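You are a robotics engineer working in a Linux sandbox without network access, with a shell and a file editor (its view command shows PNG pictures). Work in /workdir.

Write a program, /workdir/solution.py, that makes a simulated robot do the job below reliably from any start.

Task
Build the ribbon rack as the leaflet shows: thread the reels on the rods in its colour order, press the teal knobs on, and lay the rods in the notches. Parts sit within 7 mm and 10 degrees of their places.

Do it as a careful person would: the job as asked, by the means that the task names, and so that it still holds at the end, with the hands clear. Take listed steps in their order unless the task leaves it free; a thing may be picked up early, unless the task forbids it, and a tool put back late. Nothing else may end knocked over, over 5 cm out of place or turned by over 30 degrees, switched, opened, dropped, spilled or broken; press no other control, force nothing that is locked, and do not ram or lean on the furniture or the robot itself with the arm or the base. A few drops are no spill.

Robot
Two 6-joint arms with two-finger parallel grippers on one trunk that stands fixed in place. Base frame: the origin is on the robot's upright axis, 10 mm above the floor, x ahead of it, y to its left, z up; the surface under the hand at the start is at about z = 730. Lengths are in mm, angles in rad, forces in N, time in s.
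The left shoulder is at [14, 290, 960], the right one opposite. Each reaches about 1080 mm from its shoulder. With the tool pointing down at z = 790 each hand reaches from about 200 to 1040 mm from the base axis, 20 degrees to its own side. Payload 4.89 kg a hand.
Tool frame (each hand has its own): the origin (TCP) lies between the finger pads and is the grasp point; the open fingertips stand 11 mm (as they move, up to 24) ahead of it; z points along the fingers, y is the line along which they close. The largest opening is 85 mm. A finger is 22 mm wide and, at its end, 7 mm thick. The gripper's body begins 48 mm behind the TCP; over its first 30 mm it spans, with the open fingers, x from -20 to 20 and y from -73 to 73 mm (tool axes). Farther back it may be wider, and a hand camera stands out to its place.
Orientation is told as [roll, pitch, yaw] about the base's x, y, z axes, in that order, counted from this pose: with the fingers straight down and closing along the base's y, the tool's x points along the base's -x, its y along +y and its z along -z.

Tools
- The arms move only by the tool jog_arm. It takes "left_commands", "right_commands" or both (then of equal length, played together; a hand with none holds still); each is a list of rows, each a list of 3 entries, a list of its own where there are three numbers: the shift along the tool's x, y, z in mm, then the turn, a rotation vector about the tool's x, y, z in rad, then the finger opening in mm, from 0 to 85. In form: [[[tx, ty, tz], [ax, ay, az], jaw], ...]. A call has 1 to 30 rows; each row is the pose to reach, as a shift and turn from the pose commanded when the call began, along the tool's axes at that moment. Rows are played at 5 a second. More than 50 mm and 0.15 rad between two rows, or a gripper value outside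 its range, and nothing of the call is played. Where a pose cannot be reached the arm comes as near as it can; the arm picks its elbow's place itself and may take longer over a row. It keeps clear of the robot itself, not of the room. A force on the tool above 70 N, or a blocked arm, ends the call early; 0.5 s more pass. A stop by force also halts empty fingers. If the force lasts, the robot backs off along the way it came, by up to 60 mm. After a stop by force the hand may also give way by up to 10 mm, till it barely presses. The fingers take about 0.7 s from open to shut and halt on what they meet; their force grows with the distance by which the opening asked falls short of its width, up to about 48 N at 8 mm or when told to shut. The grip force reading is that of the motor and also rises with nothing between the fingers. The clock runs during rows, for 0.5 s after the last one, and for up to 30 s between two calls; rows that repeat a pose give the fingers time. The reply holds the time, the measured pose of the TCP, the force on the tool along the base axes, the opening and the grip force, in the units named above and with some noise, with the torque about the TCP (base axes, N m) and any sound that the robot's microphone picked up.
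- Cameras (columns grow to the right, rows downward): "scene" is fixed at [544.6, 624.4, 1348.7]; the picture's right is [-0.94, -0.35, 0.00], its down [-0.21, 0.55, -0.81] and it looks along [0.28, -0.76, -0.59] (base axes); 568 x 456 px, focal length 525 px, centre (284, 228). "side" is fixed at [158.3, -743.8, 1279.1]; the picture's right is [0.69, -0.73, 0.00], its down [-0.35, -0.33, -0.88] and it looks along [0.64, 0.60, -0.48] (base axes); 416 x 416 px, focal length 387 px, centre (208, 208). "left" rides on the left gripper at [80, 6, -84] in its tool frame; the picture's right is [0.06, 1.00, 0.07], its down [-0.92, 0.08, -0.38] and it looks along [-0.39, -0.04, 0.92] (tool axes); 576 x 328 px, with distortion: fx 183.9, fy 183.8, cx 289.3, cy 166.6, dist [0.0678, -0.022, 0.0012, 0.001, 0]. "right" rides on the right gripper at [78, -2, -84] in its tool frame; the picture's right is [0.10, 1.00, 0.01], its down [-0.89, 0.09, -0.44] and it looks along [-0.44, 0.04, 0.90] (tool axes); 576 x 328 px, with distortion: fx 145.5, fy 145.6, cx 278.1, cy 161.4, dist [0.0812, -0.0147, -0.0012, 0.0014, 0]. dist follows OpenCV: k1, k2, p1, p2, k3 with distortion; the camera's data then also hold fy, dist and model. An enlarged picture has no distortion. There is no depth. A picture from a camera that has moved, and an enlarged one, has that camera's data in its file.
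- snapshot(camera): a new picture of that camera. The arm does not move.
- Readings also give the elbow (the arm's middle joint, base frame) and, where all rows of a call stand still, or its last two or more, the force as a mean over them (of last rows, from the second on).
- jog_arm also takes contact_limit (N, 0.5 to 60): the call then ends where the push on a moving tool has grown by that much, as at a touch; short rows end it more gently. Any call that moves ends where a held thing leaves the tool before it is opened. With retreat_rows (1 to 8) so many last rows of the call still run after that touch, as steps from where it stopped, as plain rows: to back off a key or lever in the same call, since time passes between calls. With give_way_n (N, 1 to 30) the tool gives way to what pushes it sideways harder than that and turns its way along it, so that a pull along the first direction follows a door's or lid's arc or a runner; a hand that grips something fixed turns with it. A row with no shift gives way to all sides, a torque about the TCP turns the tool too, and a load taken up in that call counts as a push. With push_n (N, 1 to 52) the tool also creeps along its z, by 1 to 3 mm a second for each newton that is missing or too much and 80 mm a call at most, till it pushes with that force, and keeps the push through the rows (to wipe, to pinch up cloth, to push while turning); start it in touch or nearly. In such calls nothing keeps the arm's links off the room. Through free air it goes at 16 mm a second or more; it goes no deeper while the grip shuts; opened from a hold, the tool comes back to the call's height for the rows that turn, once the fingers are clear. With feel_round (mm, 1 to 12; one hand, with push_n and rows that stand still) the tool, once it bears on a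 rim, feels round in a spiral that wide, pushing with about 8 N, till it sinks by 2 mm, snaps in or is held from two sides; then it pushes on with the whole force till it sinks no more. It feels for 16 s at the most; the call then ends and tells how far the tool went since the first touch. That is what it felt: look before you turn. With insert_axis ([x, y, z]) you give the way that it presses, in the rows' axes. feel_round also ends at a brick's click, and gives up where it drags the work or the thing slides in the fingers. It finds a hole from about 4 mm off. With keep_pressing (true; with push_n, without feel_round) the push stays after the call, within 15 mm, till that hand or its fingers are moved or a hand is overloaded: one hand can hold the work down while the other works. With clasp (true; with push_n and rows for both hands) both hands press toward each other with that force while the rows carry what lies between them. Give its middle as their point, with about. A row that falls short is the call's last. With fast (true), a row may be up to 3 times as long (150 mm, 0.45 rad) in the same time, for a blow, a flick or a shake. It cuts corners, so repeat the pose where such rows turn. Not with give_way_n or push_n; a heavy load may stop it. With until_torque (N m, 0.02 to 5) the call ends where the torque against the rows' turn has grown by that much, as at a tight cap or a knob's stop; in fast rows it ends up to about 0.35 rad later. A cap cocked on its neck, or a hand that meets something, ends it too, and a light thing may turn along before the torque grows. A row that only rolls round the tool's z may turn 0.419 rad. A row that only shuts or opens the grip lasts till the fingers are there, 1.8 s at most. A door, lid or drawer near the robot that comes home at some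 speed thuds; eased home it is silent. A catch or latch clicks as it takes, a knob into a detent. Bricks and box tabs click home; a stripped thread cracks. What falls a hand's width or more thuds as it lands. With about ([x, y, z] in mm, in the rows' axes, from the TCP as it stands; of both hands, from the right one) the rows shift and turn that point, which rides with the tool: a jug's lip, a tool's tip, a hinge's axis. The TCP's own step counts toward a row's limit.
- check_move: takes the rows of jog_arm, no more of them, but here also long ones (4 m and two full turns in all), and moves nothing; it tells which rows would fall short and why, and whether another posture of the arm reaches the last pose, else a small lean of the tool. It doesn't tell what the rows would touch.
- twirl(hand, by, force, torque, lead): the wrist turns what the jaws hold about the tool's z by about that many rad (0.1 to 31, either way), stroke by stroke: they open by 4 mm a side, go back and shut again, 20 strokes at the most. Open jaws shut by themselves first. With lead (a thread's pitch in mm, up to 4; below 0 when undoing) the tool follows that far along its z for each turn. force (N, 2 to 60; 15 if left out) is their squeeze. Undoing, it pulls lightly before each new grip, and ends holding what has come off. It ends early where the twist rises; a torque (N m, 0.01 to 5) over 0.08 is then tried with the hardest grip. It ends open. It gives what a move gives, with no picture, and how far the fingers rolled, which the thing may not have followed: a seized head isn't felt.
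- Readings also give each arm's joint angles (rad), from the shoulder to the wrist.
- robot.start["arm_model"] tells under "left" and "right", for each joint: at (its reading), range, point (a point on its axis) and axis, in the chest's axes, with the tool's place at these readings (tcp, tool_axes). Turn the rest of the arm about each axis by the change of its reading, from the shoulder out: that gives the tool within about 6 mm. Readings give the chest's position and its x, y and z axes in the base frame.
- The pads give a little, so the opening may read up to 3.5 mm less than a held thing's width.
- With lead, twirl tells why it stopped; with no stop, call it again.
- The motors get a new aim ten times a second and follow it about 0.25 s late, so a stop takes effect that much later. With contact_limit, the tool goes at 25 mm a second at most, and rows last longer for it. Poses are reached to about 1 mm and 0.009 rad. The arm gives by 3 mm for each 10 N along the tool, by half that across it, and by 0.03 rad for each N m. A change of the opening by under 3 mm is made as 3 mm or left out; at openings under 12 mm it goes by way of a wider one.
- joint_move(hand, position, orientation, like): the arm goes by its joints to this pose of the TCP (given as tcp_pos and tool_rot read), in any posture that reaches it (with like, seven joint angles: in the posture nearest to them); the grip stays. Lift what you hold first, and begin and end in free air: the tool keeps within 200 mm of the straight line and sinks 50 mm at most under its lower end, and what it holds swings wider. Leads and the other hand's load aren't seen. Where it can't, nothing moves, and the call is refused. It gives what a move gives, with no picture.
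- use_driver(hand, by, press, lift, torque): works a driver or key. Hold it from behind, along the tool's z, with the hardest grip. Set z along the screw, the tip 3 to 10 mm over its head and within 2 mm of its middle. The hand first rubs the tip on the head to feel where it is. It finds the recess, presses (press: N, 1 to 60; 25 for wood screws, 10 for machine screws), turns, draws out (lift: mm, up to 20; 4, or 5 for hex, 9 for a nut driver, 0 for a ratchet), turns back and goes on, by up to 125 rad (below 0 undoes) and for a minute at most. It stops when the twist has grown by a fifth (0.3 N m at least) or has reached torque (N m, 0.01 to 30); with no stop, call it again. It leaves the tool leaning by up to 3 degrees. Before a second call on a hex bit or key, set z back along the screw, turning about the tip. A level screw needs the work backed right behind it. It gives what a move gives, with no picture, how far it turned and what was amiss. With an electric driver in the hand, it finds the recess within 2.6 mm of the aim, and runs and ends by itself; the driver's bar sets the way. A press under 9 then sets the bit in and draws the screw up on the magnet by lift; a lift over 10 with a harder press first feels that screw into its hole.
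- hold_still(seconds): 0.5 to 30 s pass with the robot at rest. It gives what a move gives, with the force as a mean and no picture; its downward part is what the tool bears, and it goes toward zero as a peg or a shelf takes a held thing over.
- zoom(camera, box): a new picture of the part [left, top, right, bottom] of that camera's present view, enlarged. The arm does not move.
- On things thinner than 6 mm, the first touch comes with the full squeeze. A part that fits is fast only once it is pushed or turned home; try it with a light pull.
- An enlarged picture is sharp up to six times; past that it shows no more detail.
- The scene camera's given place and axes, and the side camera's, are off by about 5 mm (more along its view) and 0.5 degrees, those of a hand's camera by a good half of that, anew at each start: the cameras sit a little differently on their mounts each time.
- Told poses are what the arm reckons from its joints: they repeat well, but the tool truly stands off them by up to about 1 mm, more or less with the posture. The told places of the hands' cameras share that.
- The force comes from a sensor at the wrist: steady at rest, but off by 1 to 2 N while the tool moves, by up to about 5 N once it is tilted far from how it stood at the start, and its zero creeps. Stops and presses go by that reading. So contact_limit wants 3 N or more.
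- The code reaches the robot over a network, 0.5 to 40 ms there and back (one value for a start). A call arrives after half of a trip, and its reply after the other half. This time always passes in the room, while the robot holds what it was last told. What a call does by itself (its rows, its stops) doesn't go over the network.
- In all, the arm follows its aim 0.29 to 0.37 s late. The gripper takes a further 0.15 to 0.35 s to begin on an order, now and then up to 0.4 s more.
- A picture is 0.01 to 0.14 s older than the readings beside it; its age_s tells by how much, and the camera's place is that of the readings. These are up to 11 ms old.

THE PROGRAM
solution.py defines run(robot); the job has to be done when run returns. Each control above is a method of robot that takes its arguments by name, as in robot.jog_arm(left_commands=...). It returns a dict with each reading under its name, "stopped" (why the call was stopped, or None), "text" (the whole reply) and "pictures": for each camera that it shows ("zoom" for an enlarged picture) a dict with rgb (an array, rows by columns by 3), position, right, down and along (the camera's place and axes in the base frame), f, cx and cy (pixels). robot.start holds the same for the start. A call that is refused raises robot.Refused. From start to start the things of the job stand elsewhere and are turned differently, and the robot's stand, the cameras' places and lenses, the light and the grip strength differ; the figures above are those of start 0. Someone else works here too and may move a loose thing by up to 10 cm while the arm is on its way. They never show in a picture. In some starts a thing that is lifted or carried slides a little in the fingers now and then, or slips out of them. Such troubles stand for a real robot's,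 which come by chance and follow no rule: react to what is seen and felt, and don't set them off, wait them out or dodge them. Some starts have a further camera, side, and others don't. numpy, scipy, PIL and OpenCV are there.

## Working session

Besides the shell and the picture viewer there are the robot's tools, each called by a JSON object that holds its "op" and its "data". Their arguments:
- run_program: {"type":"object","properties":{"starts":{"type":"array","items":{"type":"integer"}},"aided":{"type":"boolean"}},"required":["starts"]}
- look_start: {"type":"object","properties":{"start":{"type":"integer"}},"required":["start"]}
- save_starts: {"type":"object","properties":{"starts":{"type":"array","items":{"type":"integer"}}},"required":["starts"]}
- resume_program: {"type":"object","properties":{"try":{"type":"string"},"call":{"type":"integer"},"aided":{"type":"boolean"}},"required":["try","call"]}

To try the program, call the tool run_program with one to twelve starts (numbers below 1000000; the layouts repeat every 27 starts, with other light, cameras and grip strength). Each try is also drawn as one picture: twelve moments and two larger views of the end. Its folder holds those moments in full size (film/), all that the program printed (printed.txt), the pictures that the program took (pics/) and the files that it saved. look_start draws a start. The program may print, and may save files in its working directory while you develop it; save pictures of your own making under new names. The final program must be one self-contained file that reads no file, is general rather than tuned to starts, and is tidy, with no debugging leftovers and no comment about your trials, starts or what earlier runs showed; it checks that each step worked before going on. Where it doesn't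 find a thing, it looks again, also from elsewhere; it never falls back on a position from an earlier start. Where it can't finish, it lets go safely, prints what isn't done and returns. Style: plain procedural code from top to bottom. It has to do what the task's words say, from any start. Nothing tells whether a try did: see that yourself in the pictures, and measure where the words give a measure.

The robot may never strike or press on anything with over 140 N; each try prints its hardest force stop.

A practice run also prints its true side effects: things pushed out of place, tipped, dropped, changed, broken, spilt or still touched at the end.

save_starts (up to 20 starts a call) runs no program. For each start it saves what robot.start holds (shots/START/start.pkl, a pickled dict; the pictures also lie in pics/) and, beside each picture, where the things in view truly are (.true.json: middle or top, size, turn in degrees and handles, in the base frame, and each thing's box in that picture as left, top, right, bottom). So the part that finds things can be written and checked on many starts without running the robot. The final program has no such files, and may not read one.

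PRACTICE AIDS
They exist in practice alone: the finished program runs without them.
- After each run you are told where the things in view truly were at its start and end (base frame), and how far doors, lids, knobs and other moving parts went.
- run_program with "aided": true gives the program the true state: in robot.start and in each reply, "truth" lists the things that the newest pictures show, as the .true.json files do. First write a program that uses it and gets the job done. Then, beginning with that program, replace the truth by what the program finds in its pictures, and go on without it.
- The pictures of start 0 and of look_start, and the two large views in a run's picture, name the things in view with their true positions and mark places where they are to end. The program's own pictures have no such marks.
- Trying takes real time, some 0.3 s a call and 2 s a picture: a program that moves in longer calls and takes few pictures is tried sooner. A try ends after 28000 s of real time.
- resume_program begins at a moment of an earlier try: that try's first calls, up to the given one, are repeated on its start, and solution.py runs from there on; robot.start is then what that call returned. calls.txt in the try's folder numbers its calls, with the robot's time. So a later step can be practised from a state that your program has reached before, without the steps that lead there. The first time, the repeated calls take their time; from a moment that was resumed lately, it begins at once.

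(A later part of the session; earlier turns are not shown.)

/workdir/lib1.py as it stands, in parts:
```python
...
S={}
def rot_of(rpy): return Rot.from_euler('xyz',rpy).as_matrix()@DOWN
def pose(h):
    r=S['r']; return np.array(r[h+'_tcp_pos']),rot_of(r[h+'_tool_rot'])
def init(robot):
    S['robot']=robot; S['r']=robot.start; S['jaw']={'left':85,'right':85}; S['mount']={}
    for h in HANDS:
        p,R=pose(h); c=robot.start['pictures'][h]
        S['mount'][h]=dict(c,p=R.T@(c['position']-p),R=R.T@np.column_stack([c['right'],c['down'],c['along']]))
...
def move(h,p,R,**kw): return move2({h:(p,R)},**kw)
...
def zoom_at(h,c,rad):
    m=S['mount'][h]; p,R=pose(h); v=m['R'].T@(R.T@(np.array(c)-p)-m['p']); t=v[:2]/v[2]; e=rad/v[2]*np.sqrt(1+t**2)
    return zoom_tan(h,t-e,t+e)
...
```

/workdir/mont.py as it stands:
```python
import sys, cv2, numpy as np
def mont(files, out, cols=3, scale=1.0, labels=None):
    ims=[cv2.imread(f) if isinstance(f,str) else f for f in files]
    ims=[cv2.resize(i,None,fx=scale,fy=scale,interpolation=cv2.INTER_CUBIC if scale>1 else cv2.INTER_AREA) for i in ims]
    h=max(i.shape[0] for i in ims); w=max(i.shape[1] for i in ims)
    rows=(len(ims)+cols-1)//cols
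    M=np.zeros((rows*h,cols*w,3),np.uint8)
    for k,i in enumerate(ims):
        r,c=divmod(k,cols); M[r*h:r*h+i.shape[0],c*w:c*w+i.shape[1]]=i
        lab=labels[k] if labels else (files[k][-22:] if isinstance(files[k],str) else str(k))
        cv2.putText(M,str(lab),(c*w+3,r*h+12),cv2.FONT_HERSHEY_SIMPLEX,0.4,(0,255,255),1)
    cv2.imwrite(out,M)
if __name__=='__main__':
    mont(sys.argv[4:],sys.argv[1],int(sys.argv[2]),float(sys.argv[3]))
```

{"op": "run_program", "data": {"starts": [0,3,7,17]}}

```text
start 0: the program ran to its end; ended at 22 s after 63 calls; force stops 0; side effects: none; picture: runs/005_start0/film.png
truly, at the start (base frame, mm): ribbon rack base middle [790.0, -140.0, 739.0], turned 172.0 degrees; rack side middle [948.0, 135.0, 789.0], turned 91.0 degrees; reel rod middle [832.0, 160.0, 810.0], turned -26.0 degrees; pink twine reel middle [938.0, 228.0, 747.0], turned 130.0 degrees; yellow twine reel middle [784.0, 114.0, 747.0], turned 99.0 degrees; green twine reel middle [648.0, -452.0, 747.0], turned -145.0 degrees; blue twine reel middle [700.0, 208.0, 747.0], turned 101.0 degrees; purple twine reel middle [632.0, -397.0, 747.0], turned 147.0 degrees; red twine reel middle [920.0, -365.0, 747.0], turned 54.0 degrees; rack side middle [873.0, -442.0, 789.0], turned 75.0 degrees; reel rod middle [743.0, -554.0, 802.0], turned -53.0 degrees; blue ribbon reel middle [831.0, -332.0, 747.0], turned 95.0 degrees; red ribbon reel middle [825.0, 224.0, 747.0], turned -143.0 degrees; yellow ribbon reel middle [798.0, 44.0, 747.0], turned -44.0 degrees; purple ribbon reel middle [692.0, 111.0, 747.0], turned -115.0 degrees; pink ribbon reel middle [663.0, -297.0, 747.0], turned 108.0 degrees
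truly, at the end (base frame, mm): ribbon rack base middle [790.0, -140.0, 739.0], turned 172.0 degrees; rack side middle [948.0, 135.0, 789.0], turned 91.0 degrees; reel rod middle [832.0, 160.0, 810.0], turned -26.0 degrees; pink twine reel middle [938.0, 228.0, 747.0], turned 130.0 degrees; yellow twine reel middle [784.0, 114.0, 747.0], turned 99.0 degrees; green twine reel middle [648.0, -452.0, 747.0], turned -145.0 degrees; blue twine reel middle [700.0, 208.0, 747.0], turned 101.0 degrees; purple twine reel middle [632.0, -397.0, 747.0], turned 147.0 degrees; red twine reel middle [920.0, -365.0, 747.0], turned 54.0 degrees; rack side middle [873.0, -442.0, 789.0], turned 75.0 degrees; reel rod middle [743.0, -554.0, 802.0], turned -53.0 degrees; blue ribbon reel middle [831.0, -332.0, 747.0], turned 95.0 degrees; red ribbon reel middle [825.0, 224.0, 747.0], turned -143.0 degrees; yellow ribbon reel middle [798.0, 44.0, 747.0], turned -44.0 degrees; purple ribbon reel middle [692.0, 111.0, 747.0], turned -115.0 degrees; pink ribbon reel middle [663.0, -297.0, 747.0], turned 108.0 degrees
28.07058310508728

start 3: the program ran to its end; ended at 22 s after 63 calls; force stops 0; side effects: none; picture: runs/005_start3/film.png
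truly, at the start (base frame, mm): ribbon rack base middle [720.0, 6.0, 747.0], turned 55.0 degrees; rack side middle [742.0, 310.0, 795.0], turned 106.0 degrees; reel rod middle [861.0, 392.0, 749.0], turned -81.0 degrees; pink twine reel middle [619.0, -195.0, 755.0], turned 151.0 degrees; yellow twine reel middle [586.0, 275.0, 755.0], turned 103.0 degrees; green twine reel middle [542.0, 159.0, 755.0], turned 97.0 degrees; blue twine reel middle [839.0, -318.0, 755.0], turned -35.0 degrees; purple twine reel middle [754.0, -341.0, 755.0], turned 112.0 degrees; red twine reel middle [651.0, 328.0, 755.0], turned -157.0 degrees; rack side middle [790.0, -224.0, 795.0], turned 113.0 degrees; reel rod middle [766.0, -279.0, 816.0], turned -79.0 degrees; blue ribbon reel middle [591.0, -290.0, 755.0], turned 33.0 degrees; red ribbon reel middle [620.0, 410.0, 752.0], turned -70.0 degrees; yellow ribbon reel middle [621.0, -393.0, 755.0], turned 162.0 degrees; purple ribbon reel middle [755.0, 158.0, 747.0], turned 21.0 degrees; pink ribbon reel middle [562.0, -156.0, 747.0], turned -90.0 degrees
truly, at the end (base frame, mm): ribbon rack base middle [720.0, 6.0, 747.0], turned 55.0 degrees; rack side middle [742.0, 310.0, 795.0], turned 106.0 degrees; reel rod middle [861.0, 392.0, 749.0], turned -81.0 degrees; pink twine reel middle [619.0, -195.0, 755.0], turned 151.0 degrees; yellow twine reel middle [586.0, 275.0, 755.0], turned 103.0 degrees; green twine reel middle [542.0, 159.0, 755.0], turned 97.0 degrees; blue twine reel middle [839.0, -318.0, 755.0], turned -35.0 degrees; purple twine reel middle [754.0, -341.0, 755.0], turned 112.0 degrees; red twine reel middle [651.0, 328.0, 755.0], turned -157.0 degrees; rack side middle [790.0, -224.0, 795.0], turned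 113.0 degrees; reel rod middle [766.0, -279.0, 816.0], turned -79.0 degrees; blue ribbon reel middle [591.0, -290.0, 755.0], turned 33.0 degrees; red ribbon reel middle [620.0, 410.0, 752.0], turned -70.0 degrees; yellow ribbon reel middle [621.0, -393.0, 755.0], turned 162.0 degrees; purple ribbon reel middle [755.0, 158.0, 747.0], turned 21.0 degrees; pink ribbon reel middle [562.0, -156.0, 747.0], turned -90.0 degrees
28.606340408325195

start 7: the program ran to its end; ended at 22 s after 63 calls; force stops 0; side effects: none; picture: runs/005_start7/film.png
truly, at the start (base frame, mm): ribbon rack base middle [648.0, 71.0, 752.0], turned 120.0 degrees; rack side middle [736.0, 325.0, 803.0], turned 98.0 degrees; reel rod middle [675.0, 359.0, 824.0], turned -95.0 degrees; pink twine reel middle [520.0, 65.0, 752.0], turned 11.0 degrees; yellow twine reel middle [559.0, 290.0, 760.0], turned -141.0 degrees; green twine reel middle [476.0, 392.0, 760.0], turned -63.0 degrees; blue twine reel middle [501.0, -376.0, 756.0], turned 80.0 degrees; purple twine reel middle [614.0, -333.0, 760.0], turned -72.0 degrees; red twine reel middle [737.0, -368.0, 752.0], turned -174.0 degrees; rack side middle [781.0, -219.0, 803.0], turned 95.0 degrees; reel rod middle [696.0, -11.0, 764.0], turned -1.0 degrees; blue ribbon reel middle [603.0, -117.0, 760.0], turned -54.0 degrees; red ribbon reel middle [491.0, 257.0, 760.0], turned -125.0 degrees; yellow ribbon reel middle [675.0, 414.0, 760.0], turned 142.0 degrees; purple ribbon reel middle [706.0, -316.0, 760.0], turned 108.0 degrees; pink ribbon reel middle [644.0, -203.0, 760.0], turned 15.0 degrees
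truly, at the end (base frame, mm): ribbon rack base middle [648.0, 71.0, 752.0], turned 120.0 degrees; rack side middle [736.0, 325.0, 803.0], turned 98.0 degrees; reel rod middle [675.0, 359.0, 824.0], turned -95.0 degrees; pink twine reel middle [520.0, 65.0, 752.0], turned 11.0 degrees; yellow twine reel middle [559.0, 290.0, 760.0], turned -141.0 degrees; green twine reel middle [476.0, 392.0, 760.0], turned -63.0 degrees; blue twine reel middle [501.0, -376.0, 756.0], turned 80.0 degrees; purple twine reel middle [614.0, -333.0, 760.0], turned -72.0 degrees; red twine reel middle [737.0, -368.0, 752.0], turned -174.0 degrees; rack side middle [781.0, -219.0, 803.0], turned 95.0 degrees; reel rod middle [696.0, -11.0, 764.0], turned -1.0 degrees; blue ribbon reel middle [603.0, -117.0, 760.0], turned -54.0 degrees; red ribbon reel middle [491.0, 257.0, 760.0], turned -125.0 degrees; yellow ribbon reel middle [675.0, 414.0, 760.0], turned 142.0 degrees; purple ribbon reel middle [706.0, -316.0, 760.0], turned 108.0 degrees; pink ribbon reel middle [644.0, -203.0, 760.0], turned 15.0 degrees
31.179195165634155

start 17: the program ran to its end; ended at 22 s after 63 calls; force stops 0; side effects: none; picture: runs/005_start17/film.png
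truly, at the start (base frame, mm): ribbon rack base middle [672.0, -20.0, 741.0], turned -169.0 degrees; rack side middle [777.0, 288.0, 790.0], turned 93.0 degrees; reel rod middle [671.0, 135.0, 803.0], turned -178.0 degrees; pink twine reel middle [626.0, 261.0, 749.0], turned 131.0 degrees; yellow twine reel middle [597.0, -390.0, 749.0], turned -115.0 degrees; green twine reel middle [484.0, 327.0, 741.0], turned 179.0 degrees; blue twine reel middle [822.0, -310.0, 749.0], turned -51.0 degrees; purple twine reel middle [503.0, 165.0, 746.0], turned -81.0 degrees; red twine reel middle [831.0, -122.0, 741.0], turned -79.0 degrees; rack side middle [788.0, -270.0, 790.0], turned 92.0 degrees; reel rod middle [721.0, -332.0, 811.0], turned -13.0 degrees; blue ribbon reel middle [561.0, 253.0, 749.0], turned -77.0 degrees; red ribbon reel middle [612.0, 391.0, 749.0], turned 179.0 degrees; yellow ribbon reel middle [791.0, -376.0, 749.0], turned 174.0 degrees; purple ribbon reel middle [611.0, -300.0, 749.0], turned -66.0 degrees; pink ribbon reel middle [688.0, -386.0, 749.0], turned 29.0 degrees
truly, at the end (base frame, mm): ribbon rack base middle [672.0, -20.0, 741.0], turned -169.0 degrees; rack side middle [777.0, 288.0, 790.0], turned 93.0 degrees; reel rod middle [671.0, 135.0, 803.0], turned -178.0 degrees; pink twine reel middle [626.0, 261.0, 749.0], turned 131.0 degrees; yellow twine reel middle [597.0, -390.0, 749.0], turned -115.0 degrees; green twine reel middle [484.0, 327.0, 741.0], turned 179.0 degrees; blue twine reel middle [822.0, -310.0, 749.0], turned -51.0 degrees; purple twine reel middle [503.0, 165.0, 746.0], turned -81.0 degrees; red twine reel middle [831.0, -122.0, 741.0], turned -79.0 degrees; rack side middle [788.0, -270.0, 790.0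], turned 92.0 degrees; reel rod middle [721.0, -332.0, 811.0], turned -13.0 degrees; blue ribbon reel middle [561.0, 253.0, 749.0], turned -77.0 degrees; red ribbon reel middle [612.0, 391.0, 749.0], turned 179.0 degrees; yellow ribbon reel middle [791.0, -376.0, 749.0], turned 174.0 degrees; purple ribbon reel middle [611.0, -300.0, 749.0], turned -66.0 degrees; pink ribbon reel middle [688.0, -386.0, 749.0], turned 29.0 degrees
27.77005887031555
```

```bash
cd /workdir; ls runs/005_start17; cat > o.py <<'E'
import numpy as np, cv2, pickle, sys
from mont import mont
def ortho(c,z,x0=380,x1=1120,y0=-680,y1=620,res=1.0):
    R=np.column_stack([c['right'],c['down'],c['along']]); K=np.array([[c['f'],0,c['cx']],[0,c['f'],c['cy']],[0,0,1]])
    A=np.array([[0,-res,x1],[-res,0,y1],[0,0,z]],float); A[:,2]-=c['position']
    H=K@R.T@A
    sz=(int((y1-y0)/res),int((x1-x0)/res))
    return cv2.warpPerspective(c['rgb'],H,sz,flags=cv2.WARP_INVERSE_MAP|cv2.INTER_LINEAR)
if __name__=='__main__':
    D=pickle.load(open(sys.argv[1],'rb')); ims=[]
    for k in (0,1,2,3):
        for h in ('left','right'):
            o=None
            for t in D[k][h]:
                a=ortho(t,755,res=1.5); o=a if o is None else np.where(cv2.erode(a,np.ones((3,3))).sum(2,keepdims=True)>0,a,o)
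            ims.append(o[:,:,::-1].copy())
    mont(ims,'v/a.png',2,1)
E
python3 o.py runs/005_start17/survey.pkl
```

```text
calls.txt
film
film.png
pics
printed.txt
solution.py
survey.pkl
```

View /workdir/v/a.png

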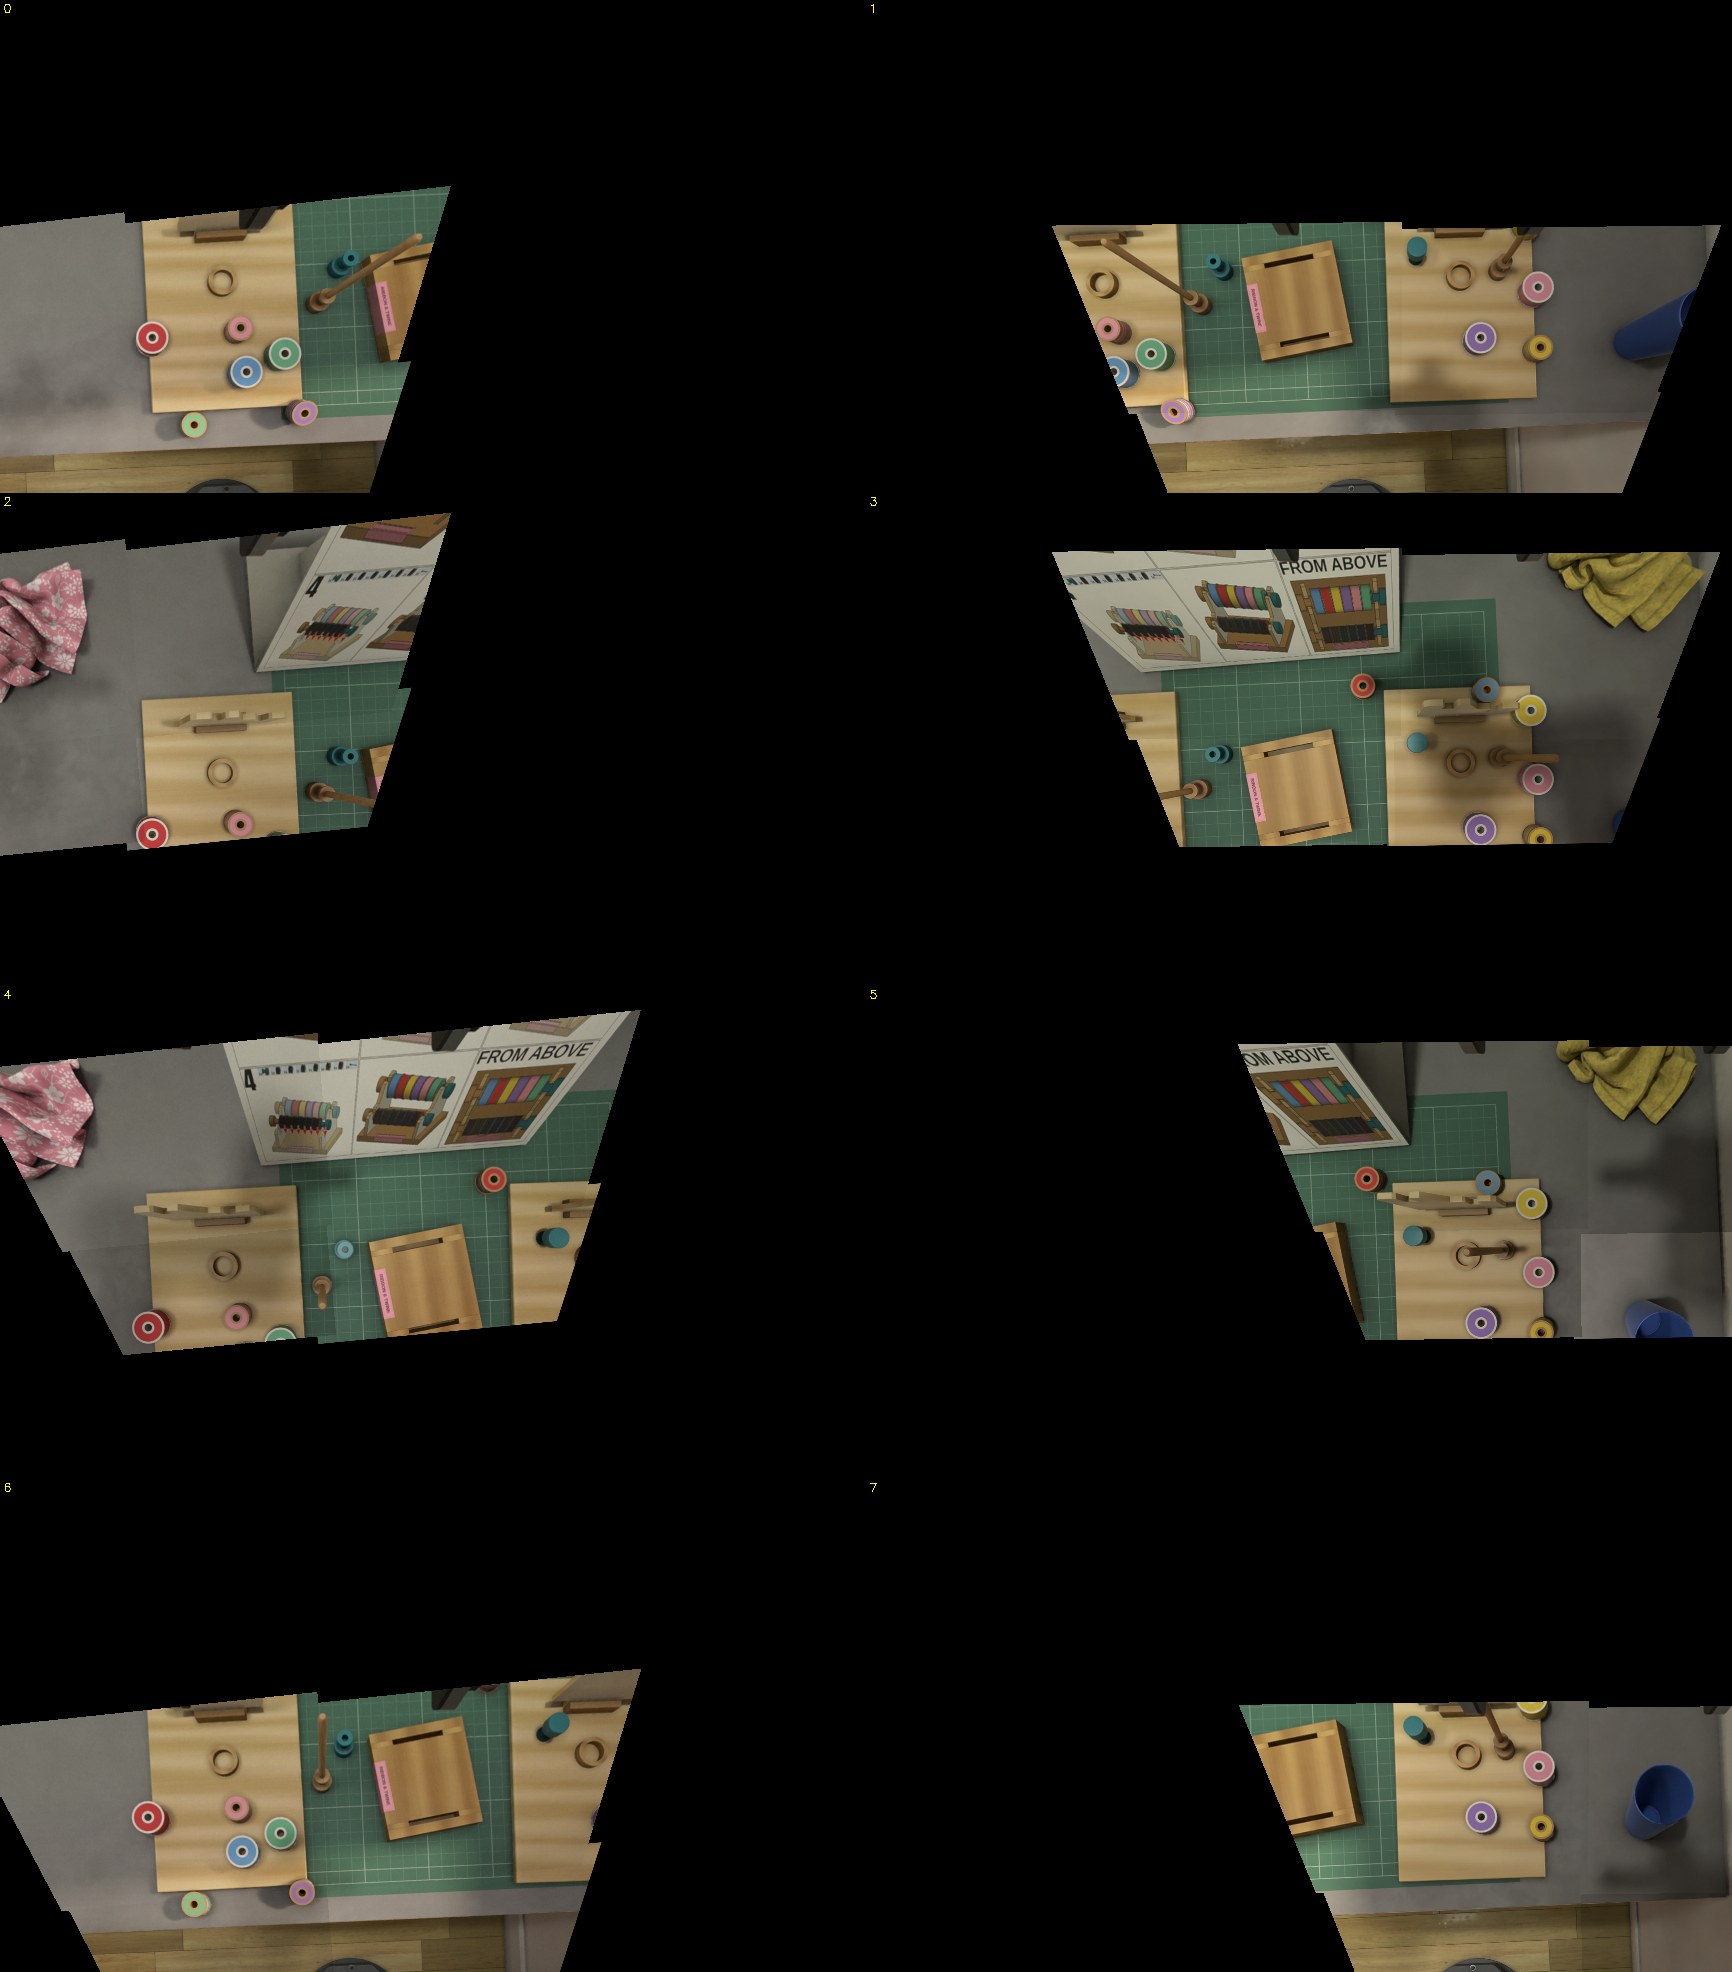

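```bash
cd /workdir; cat lib1.py > solution.py; cat >> solution.py <<'E'
def aim(h,target,az,el,dist,pitch):
    R=rot_of([0,-pitch,az]); d=np.array([np.cos(az)*np.cos(el),np.sin(az)*np.cos(el),-np.sin(el)])
    p=np.array(target)-d*dist-R@S['mount'][h]['p']
    return p,R
def run(robot):
    init(robot); out={}
    def shot(name,h,target,rad,az,el,dist,pitch,more=()):
        p,R=aim(h,target,az,el,dist,pitch)
        p0,R0=pose(h)
        move(h,[p0[0],p0[1],max(p0[2],960)],R0); move(h,[p[0],p[1],max(p[2],960)],R); move(h,p,R,extra=3)
        out.setdefault(name,[]).append((h,zoom_at(h,target,rad)))
        for n,t,r in more: out.setdefault(n,[]).append((h,zoom_at(h,t,r)))
    for az,el in ((-1.4,0.5),(-0.5,0.6),(-1.4,1.0)):
        shot('rod','right',[743,-554,802],80,az,el,260,max(0,1.3-el),[('head',[743,-554,745],25),('tip',[743,-554,870],15)])
    for az,el in ((-0.26,0.55),(-0.9,0.7),(0.3,0.9)):
        shot('side','right',[873,-442,789],65,az,el,260,max(0,1.3-el),[('ring',[800,-420,742],35)])
    shot('side','right',[873,-442,789],65,-2.9,1.05,260,0)
    for az,el in ((-1.5,1.1),(0,0.6),(0,1.4),(1.5,1.1)):
        shot('base','right',[790,-140,745],95,az,el,300,max(0,1.2-el),[('slot',[729,-131,747],45)])
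    move('right',[650,-350,1000],rot_of([0,0,0]))
    for az,el in ((0.0,0.6),(0.9,0.7),(0.9,1.3)):
        shot('knob','left',[825,105,750],30,az,el,300,max(0,1.3-el),[('rib',[798,44,747],30),('tw',[784,114,747],30),('side2',[948,135,789],65)])
    pickle.dump(out,open('close.pkl','wb'))
    h='left'; R=rot_of([0,0,0.3]); p=np.array([700,200,950.])
    for k in range(3):
        move(h,p,R); print(np.round(pose(h)[0]-p,1),S['r'][h+'_tool_rot'],S['r']['time'])
    for d in ([0.5,0,0],[0,0.5,0],[-1,0,0],[0,0,-30],[0,0,0],[0,0,30],[0,0,0],[0,-100,0],[0,0,0],[0,0,0]):
        p=p+d; move(h,p,R); print(d,np.round(pose(h)[0]-p,1),S['r'][h+'_tool_rot'],end=' | ')
        S['r']=robot.hold_still(seconds=0.5); print(np.round(pose(h)[0]-p,1),S['r'][h+'_tool_rot'],S['r'][h+'_wrist_force'])
E
```

```text
(no output)
```

{"op": "run_program", "data": {"starts": [0]}}

```text
start 0: the program ran to its end; ended at 92 s after 102 calls; force stops 0; side effects: none; picture: runs/006_start0/film.png
truly, at the start (base frame, mm): ribbon rack base middle [790.0, -140.0, 739.0], turned 172.0 degrees; rack side middle [948.0, 135.0, 789.0], turned 91.0 degrees; reel rod middle [832.0, 160.0, 810.0], turned -26.0 degrees; pink twine reel middle [938.0, 228.0, 747.0], turned 130.0 degrees; yellow twine reel middle [784.0, 114.0, 747.0], turned 99.0 degrees; green twine reel middle [648.0, -452.0, 747.0], turned -145.0 degrees; blue twine reel middle [700.0, 208.0, 747.0], turned 101.0 degrees; purple twine reel middle [632.0, -397.0, 747.0], turned 147.0 degrees; red twine reel middle [920.0, -365.0, 747.0], turned 54.0 degrees; rack side middle [873.0, -442.0, 789.0], turned 75.0 degrees; reel rod middle [743.0, -554.0, 802.0], turned -53.0 degrees; blue ribbon reel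 middle [831.0, -332.0, 747.0], turned 95.0 degrees; red ribbon reel middle [825.0, 224.0, 747.0], turned -143.0 degrees; yellow ribbon reel middle [798.0, 44.0, 747.0], turned -44.0 degrees; purple ribbon reel middle [692.0, 111.0, 747.0], turned -115.0 degrees; pink ribbon reel middle [663.0, -297.0, 747.0], turned 108.0 degrees
truly, at the end (base frame, mm): ribbon rack base middle [790.0, -140.0, 739.0], turned 172.0 degrees; rack side middle [948.0, 135.0, 789.0], turned 91.0 degrees; reel rod middle [832.0, 160.0, 810.0], turned -26.0 degrees; pink twine reel middle [938.0, 228.0, 747.0], turned 130.0 degrees; yellow twine reel middle [784.0, 114.0, 747.0], turned 99.0 degrees; green twine reel middle [648.0, -452.0, 747.0], turned -145.0 degrees; blue twine reel middle [700.0, 208.0, 747.0], turned 101.0 degrees; purple twine reel middle [632.0, -397.0, 747.0], turned 147.0 degrees; red twine reel middle [920.0, -365.0, 747.0], turned 54.0 degrees; rack side middle [873.0, -442.0, 789.0], turned 75.0 degrees; reel rod middle [743.0, -554.0, 802.0], turned -53.0 degrees; blue ribbon reel middle [831.0, -332.0, 747.0], turned 95.0 degrees; red ribbon reel middle [825.0, 224.0, 747.0], turned -143.0 degrees; yellow ribbon reel middle [798.0, 44.0, 747.0], turned -44.0 degrees; purple ribbon reel middle [692.0, 111.0, 747.0], turned -115.0 degrees; pink ribbon reel middle [663.0, -297.0, 747.0], turned 108.0 degrees
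[-0.1  0.3  1. ] [0.002, -0.004, 0.299] 71.6
[ 0.4 -0.9 -0.3] [0.002, 0.005, 0.3] 72.4
[-0.4  0.6 -0.4] [-0.005, 0.0, 0.3] 73.2
[0.5, 0, 0] [ 0.6 -0.1  0.5] [0.003, 0.0, 0.3] | [ 0.5 -0.2 -0.1] [0.005, 0.0, 0.3] [-0.3, 0.2, 0.6]
[0, 0.5, 0] [ 0.   0.5 -0.2] [-0.003, 0.0, 0.3] | [ 0.1  0.4 -0.1] [-0.003, 0.0, 0.3] [0.2, 0.7, 0.1]
[-1, 0, 0] [0.  0.2 0.1] [-0.003, 0.0, 0.3] | [0.1 0.3 0.1] [-0.003, 0.0, 0.3] [0.2, 0.4, 0.2]
[0, 0, -30] [-1.3 -0.6  0.2] [0.005, 0.0, 0.3] | [-1.1 -0.5  0.3] [0.003, 0.0, 0.3] [0.3, 0.5, 0.9]
[0, 0, 0] [ 0.1 -0.1  0.1] [0.003, 0.0, 0.3] | [ 0.  -0.1  0.1] [0.003, 0.0, 0.3] [0.6, 0.1, 1.1]
[0, 0, 30] [ 0.   0.2 -0.6] [-0.005, 0.0, 0.3] | [ 0.1  0.  -0.7] [-0.005, 0.0, 0.3] [-0.1, 0.6, 0.5]
[0, 0, 0] [0.3 0.1 0.9] [0.003, 0.0, 0.3] | [0.2 0.2 0.3] [0.003, 0.0, 0.3] [-0.1, 0.8, 0.5]
[0, -100, 0] [ 0.3 -0.4  0. ] [0.0, 0.0, 0.3] | [0.2 0.1 0.2] [-0.002, 0.0, 0.3] [0.1, 0.2, 0.8]
[0, 0, 0] [0.2 0.1 0.2] [-0.002, 0.0, 0.3] | [0.2 0.1 0.2] [-0.002, 0.0, 0.3] [-0.2, 0.1, 0.9]
[0, 0, 0] [0.2 0.1 0.2] [-0.002, 0.0, 0.3] | [0.2 0.1 0.2] [-0.002, 0.0, 0.3] [-0.2, 0.4, 0.7]
```

```bash
cd /workdir; python3 - <<'E'
import pickle,cv2
from mont import mont
D=pickle.load(open('runs/006_start0/close.pkl','rb'))
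sel=[('rod',0),('head',0),('head',1),('tip',0),('side',0),('side',1),('side',3),('side2',0),('ring',0),('base',2),('slot',1),('slot',2),('knob',0),('knob',1),('rib',0),('tw',0)]
ims=[D[k][i][1]['rgb'][::-1,::-1,::-1][:,60:-60].copy() for k,i in sel]
mont(ims,'v/a.png',4,1)
E
```

```text
(no output)
```

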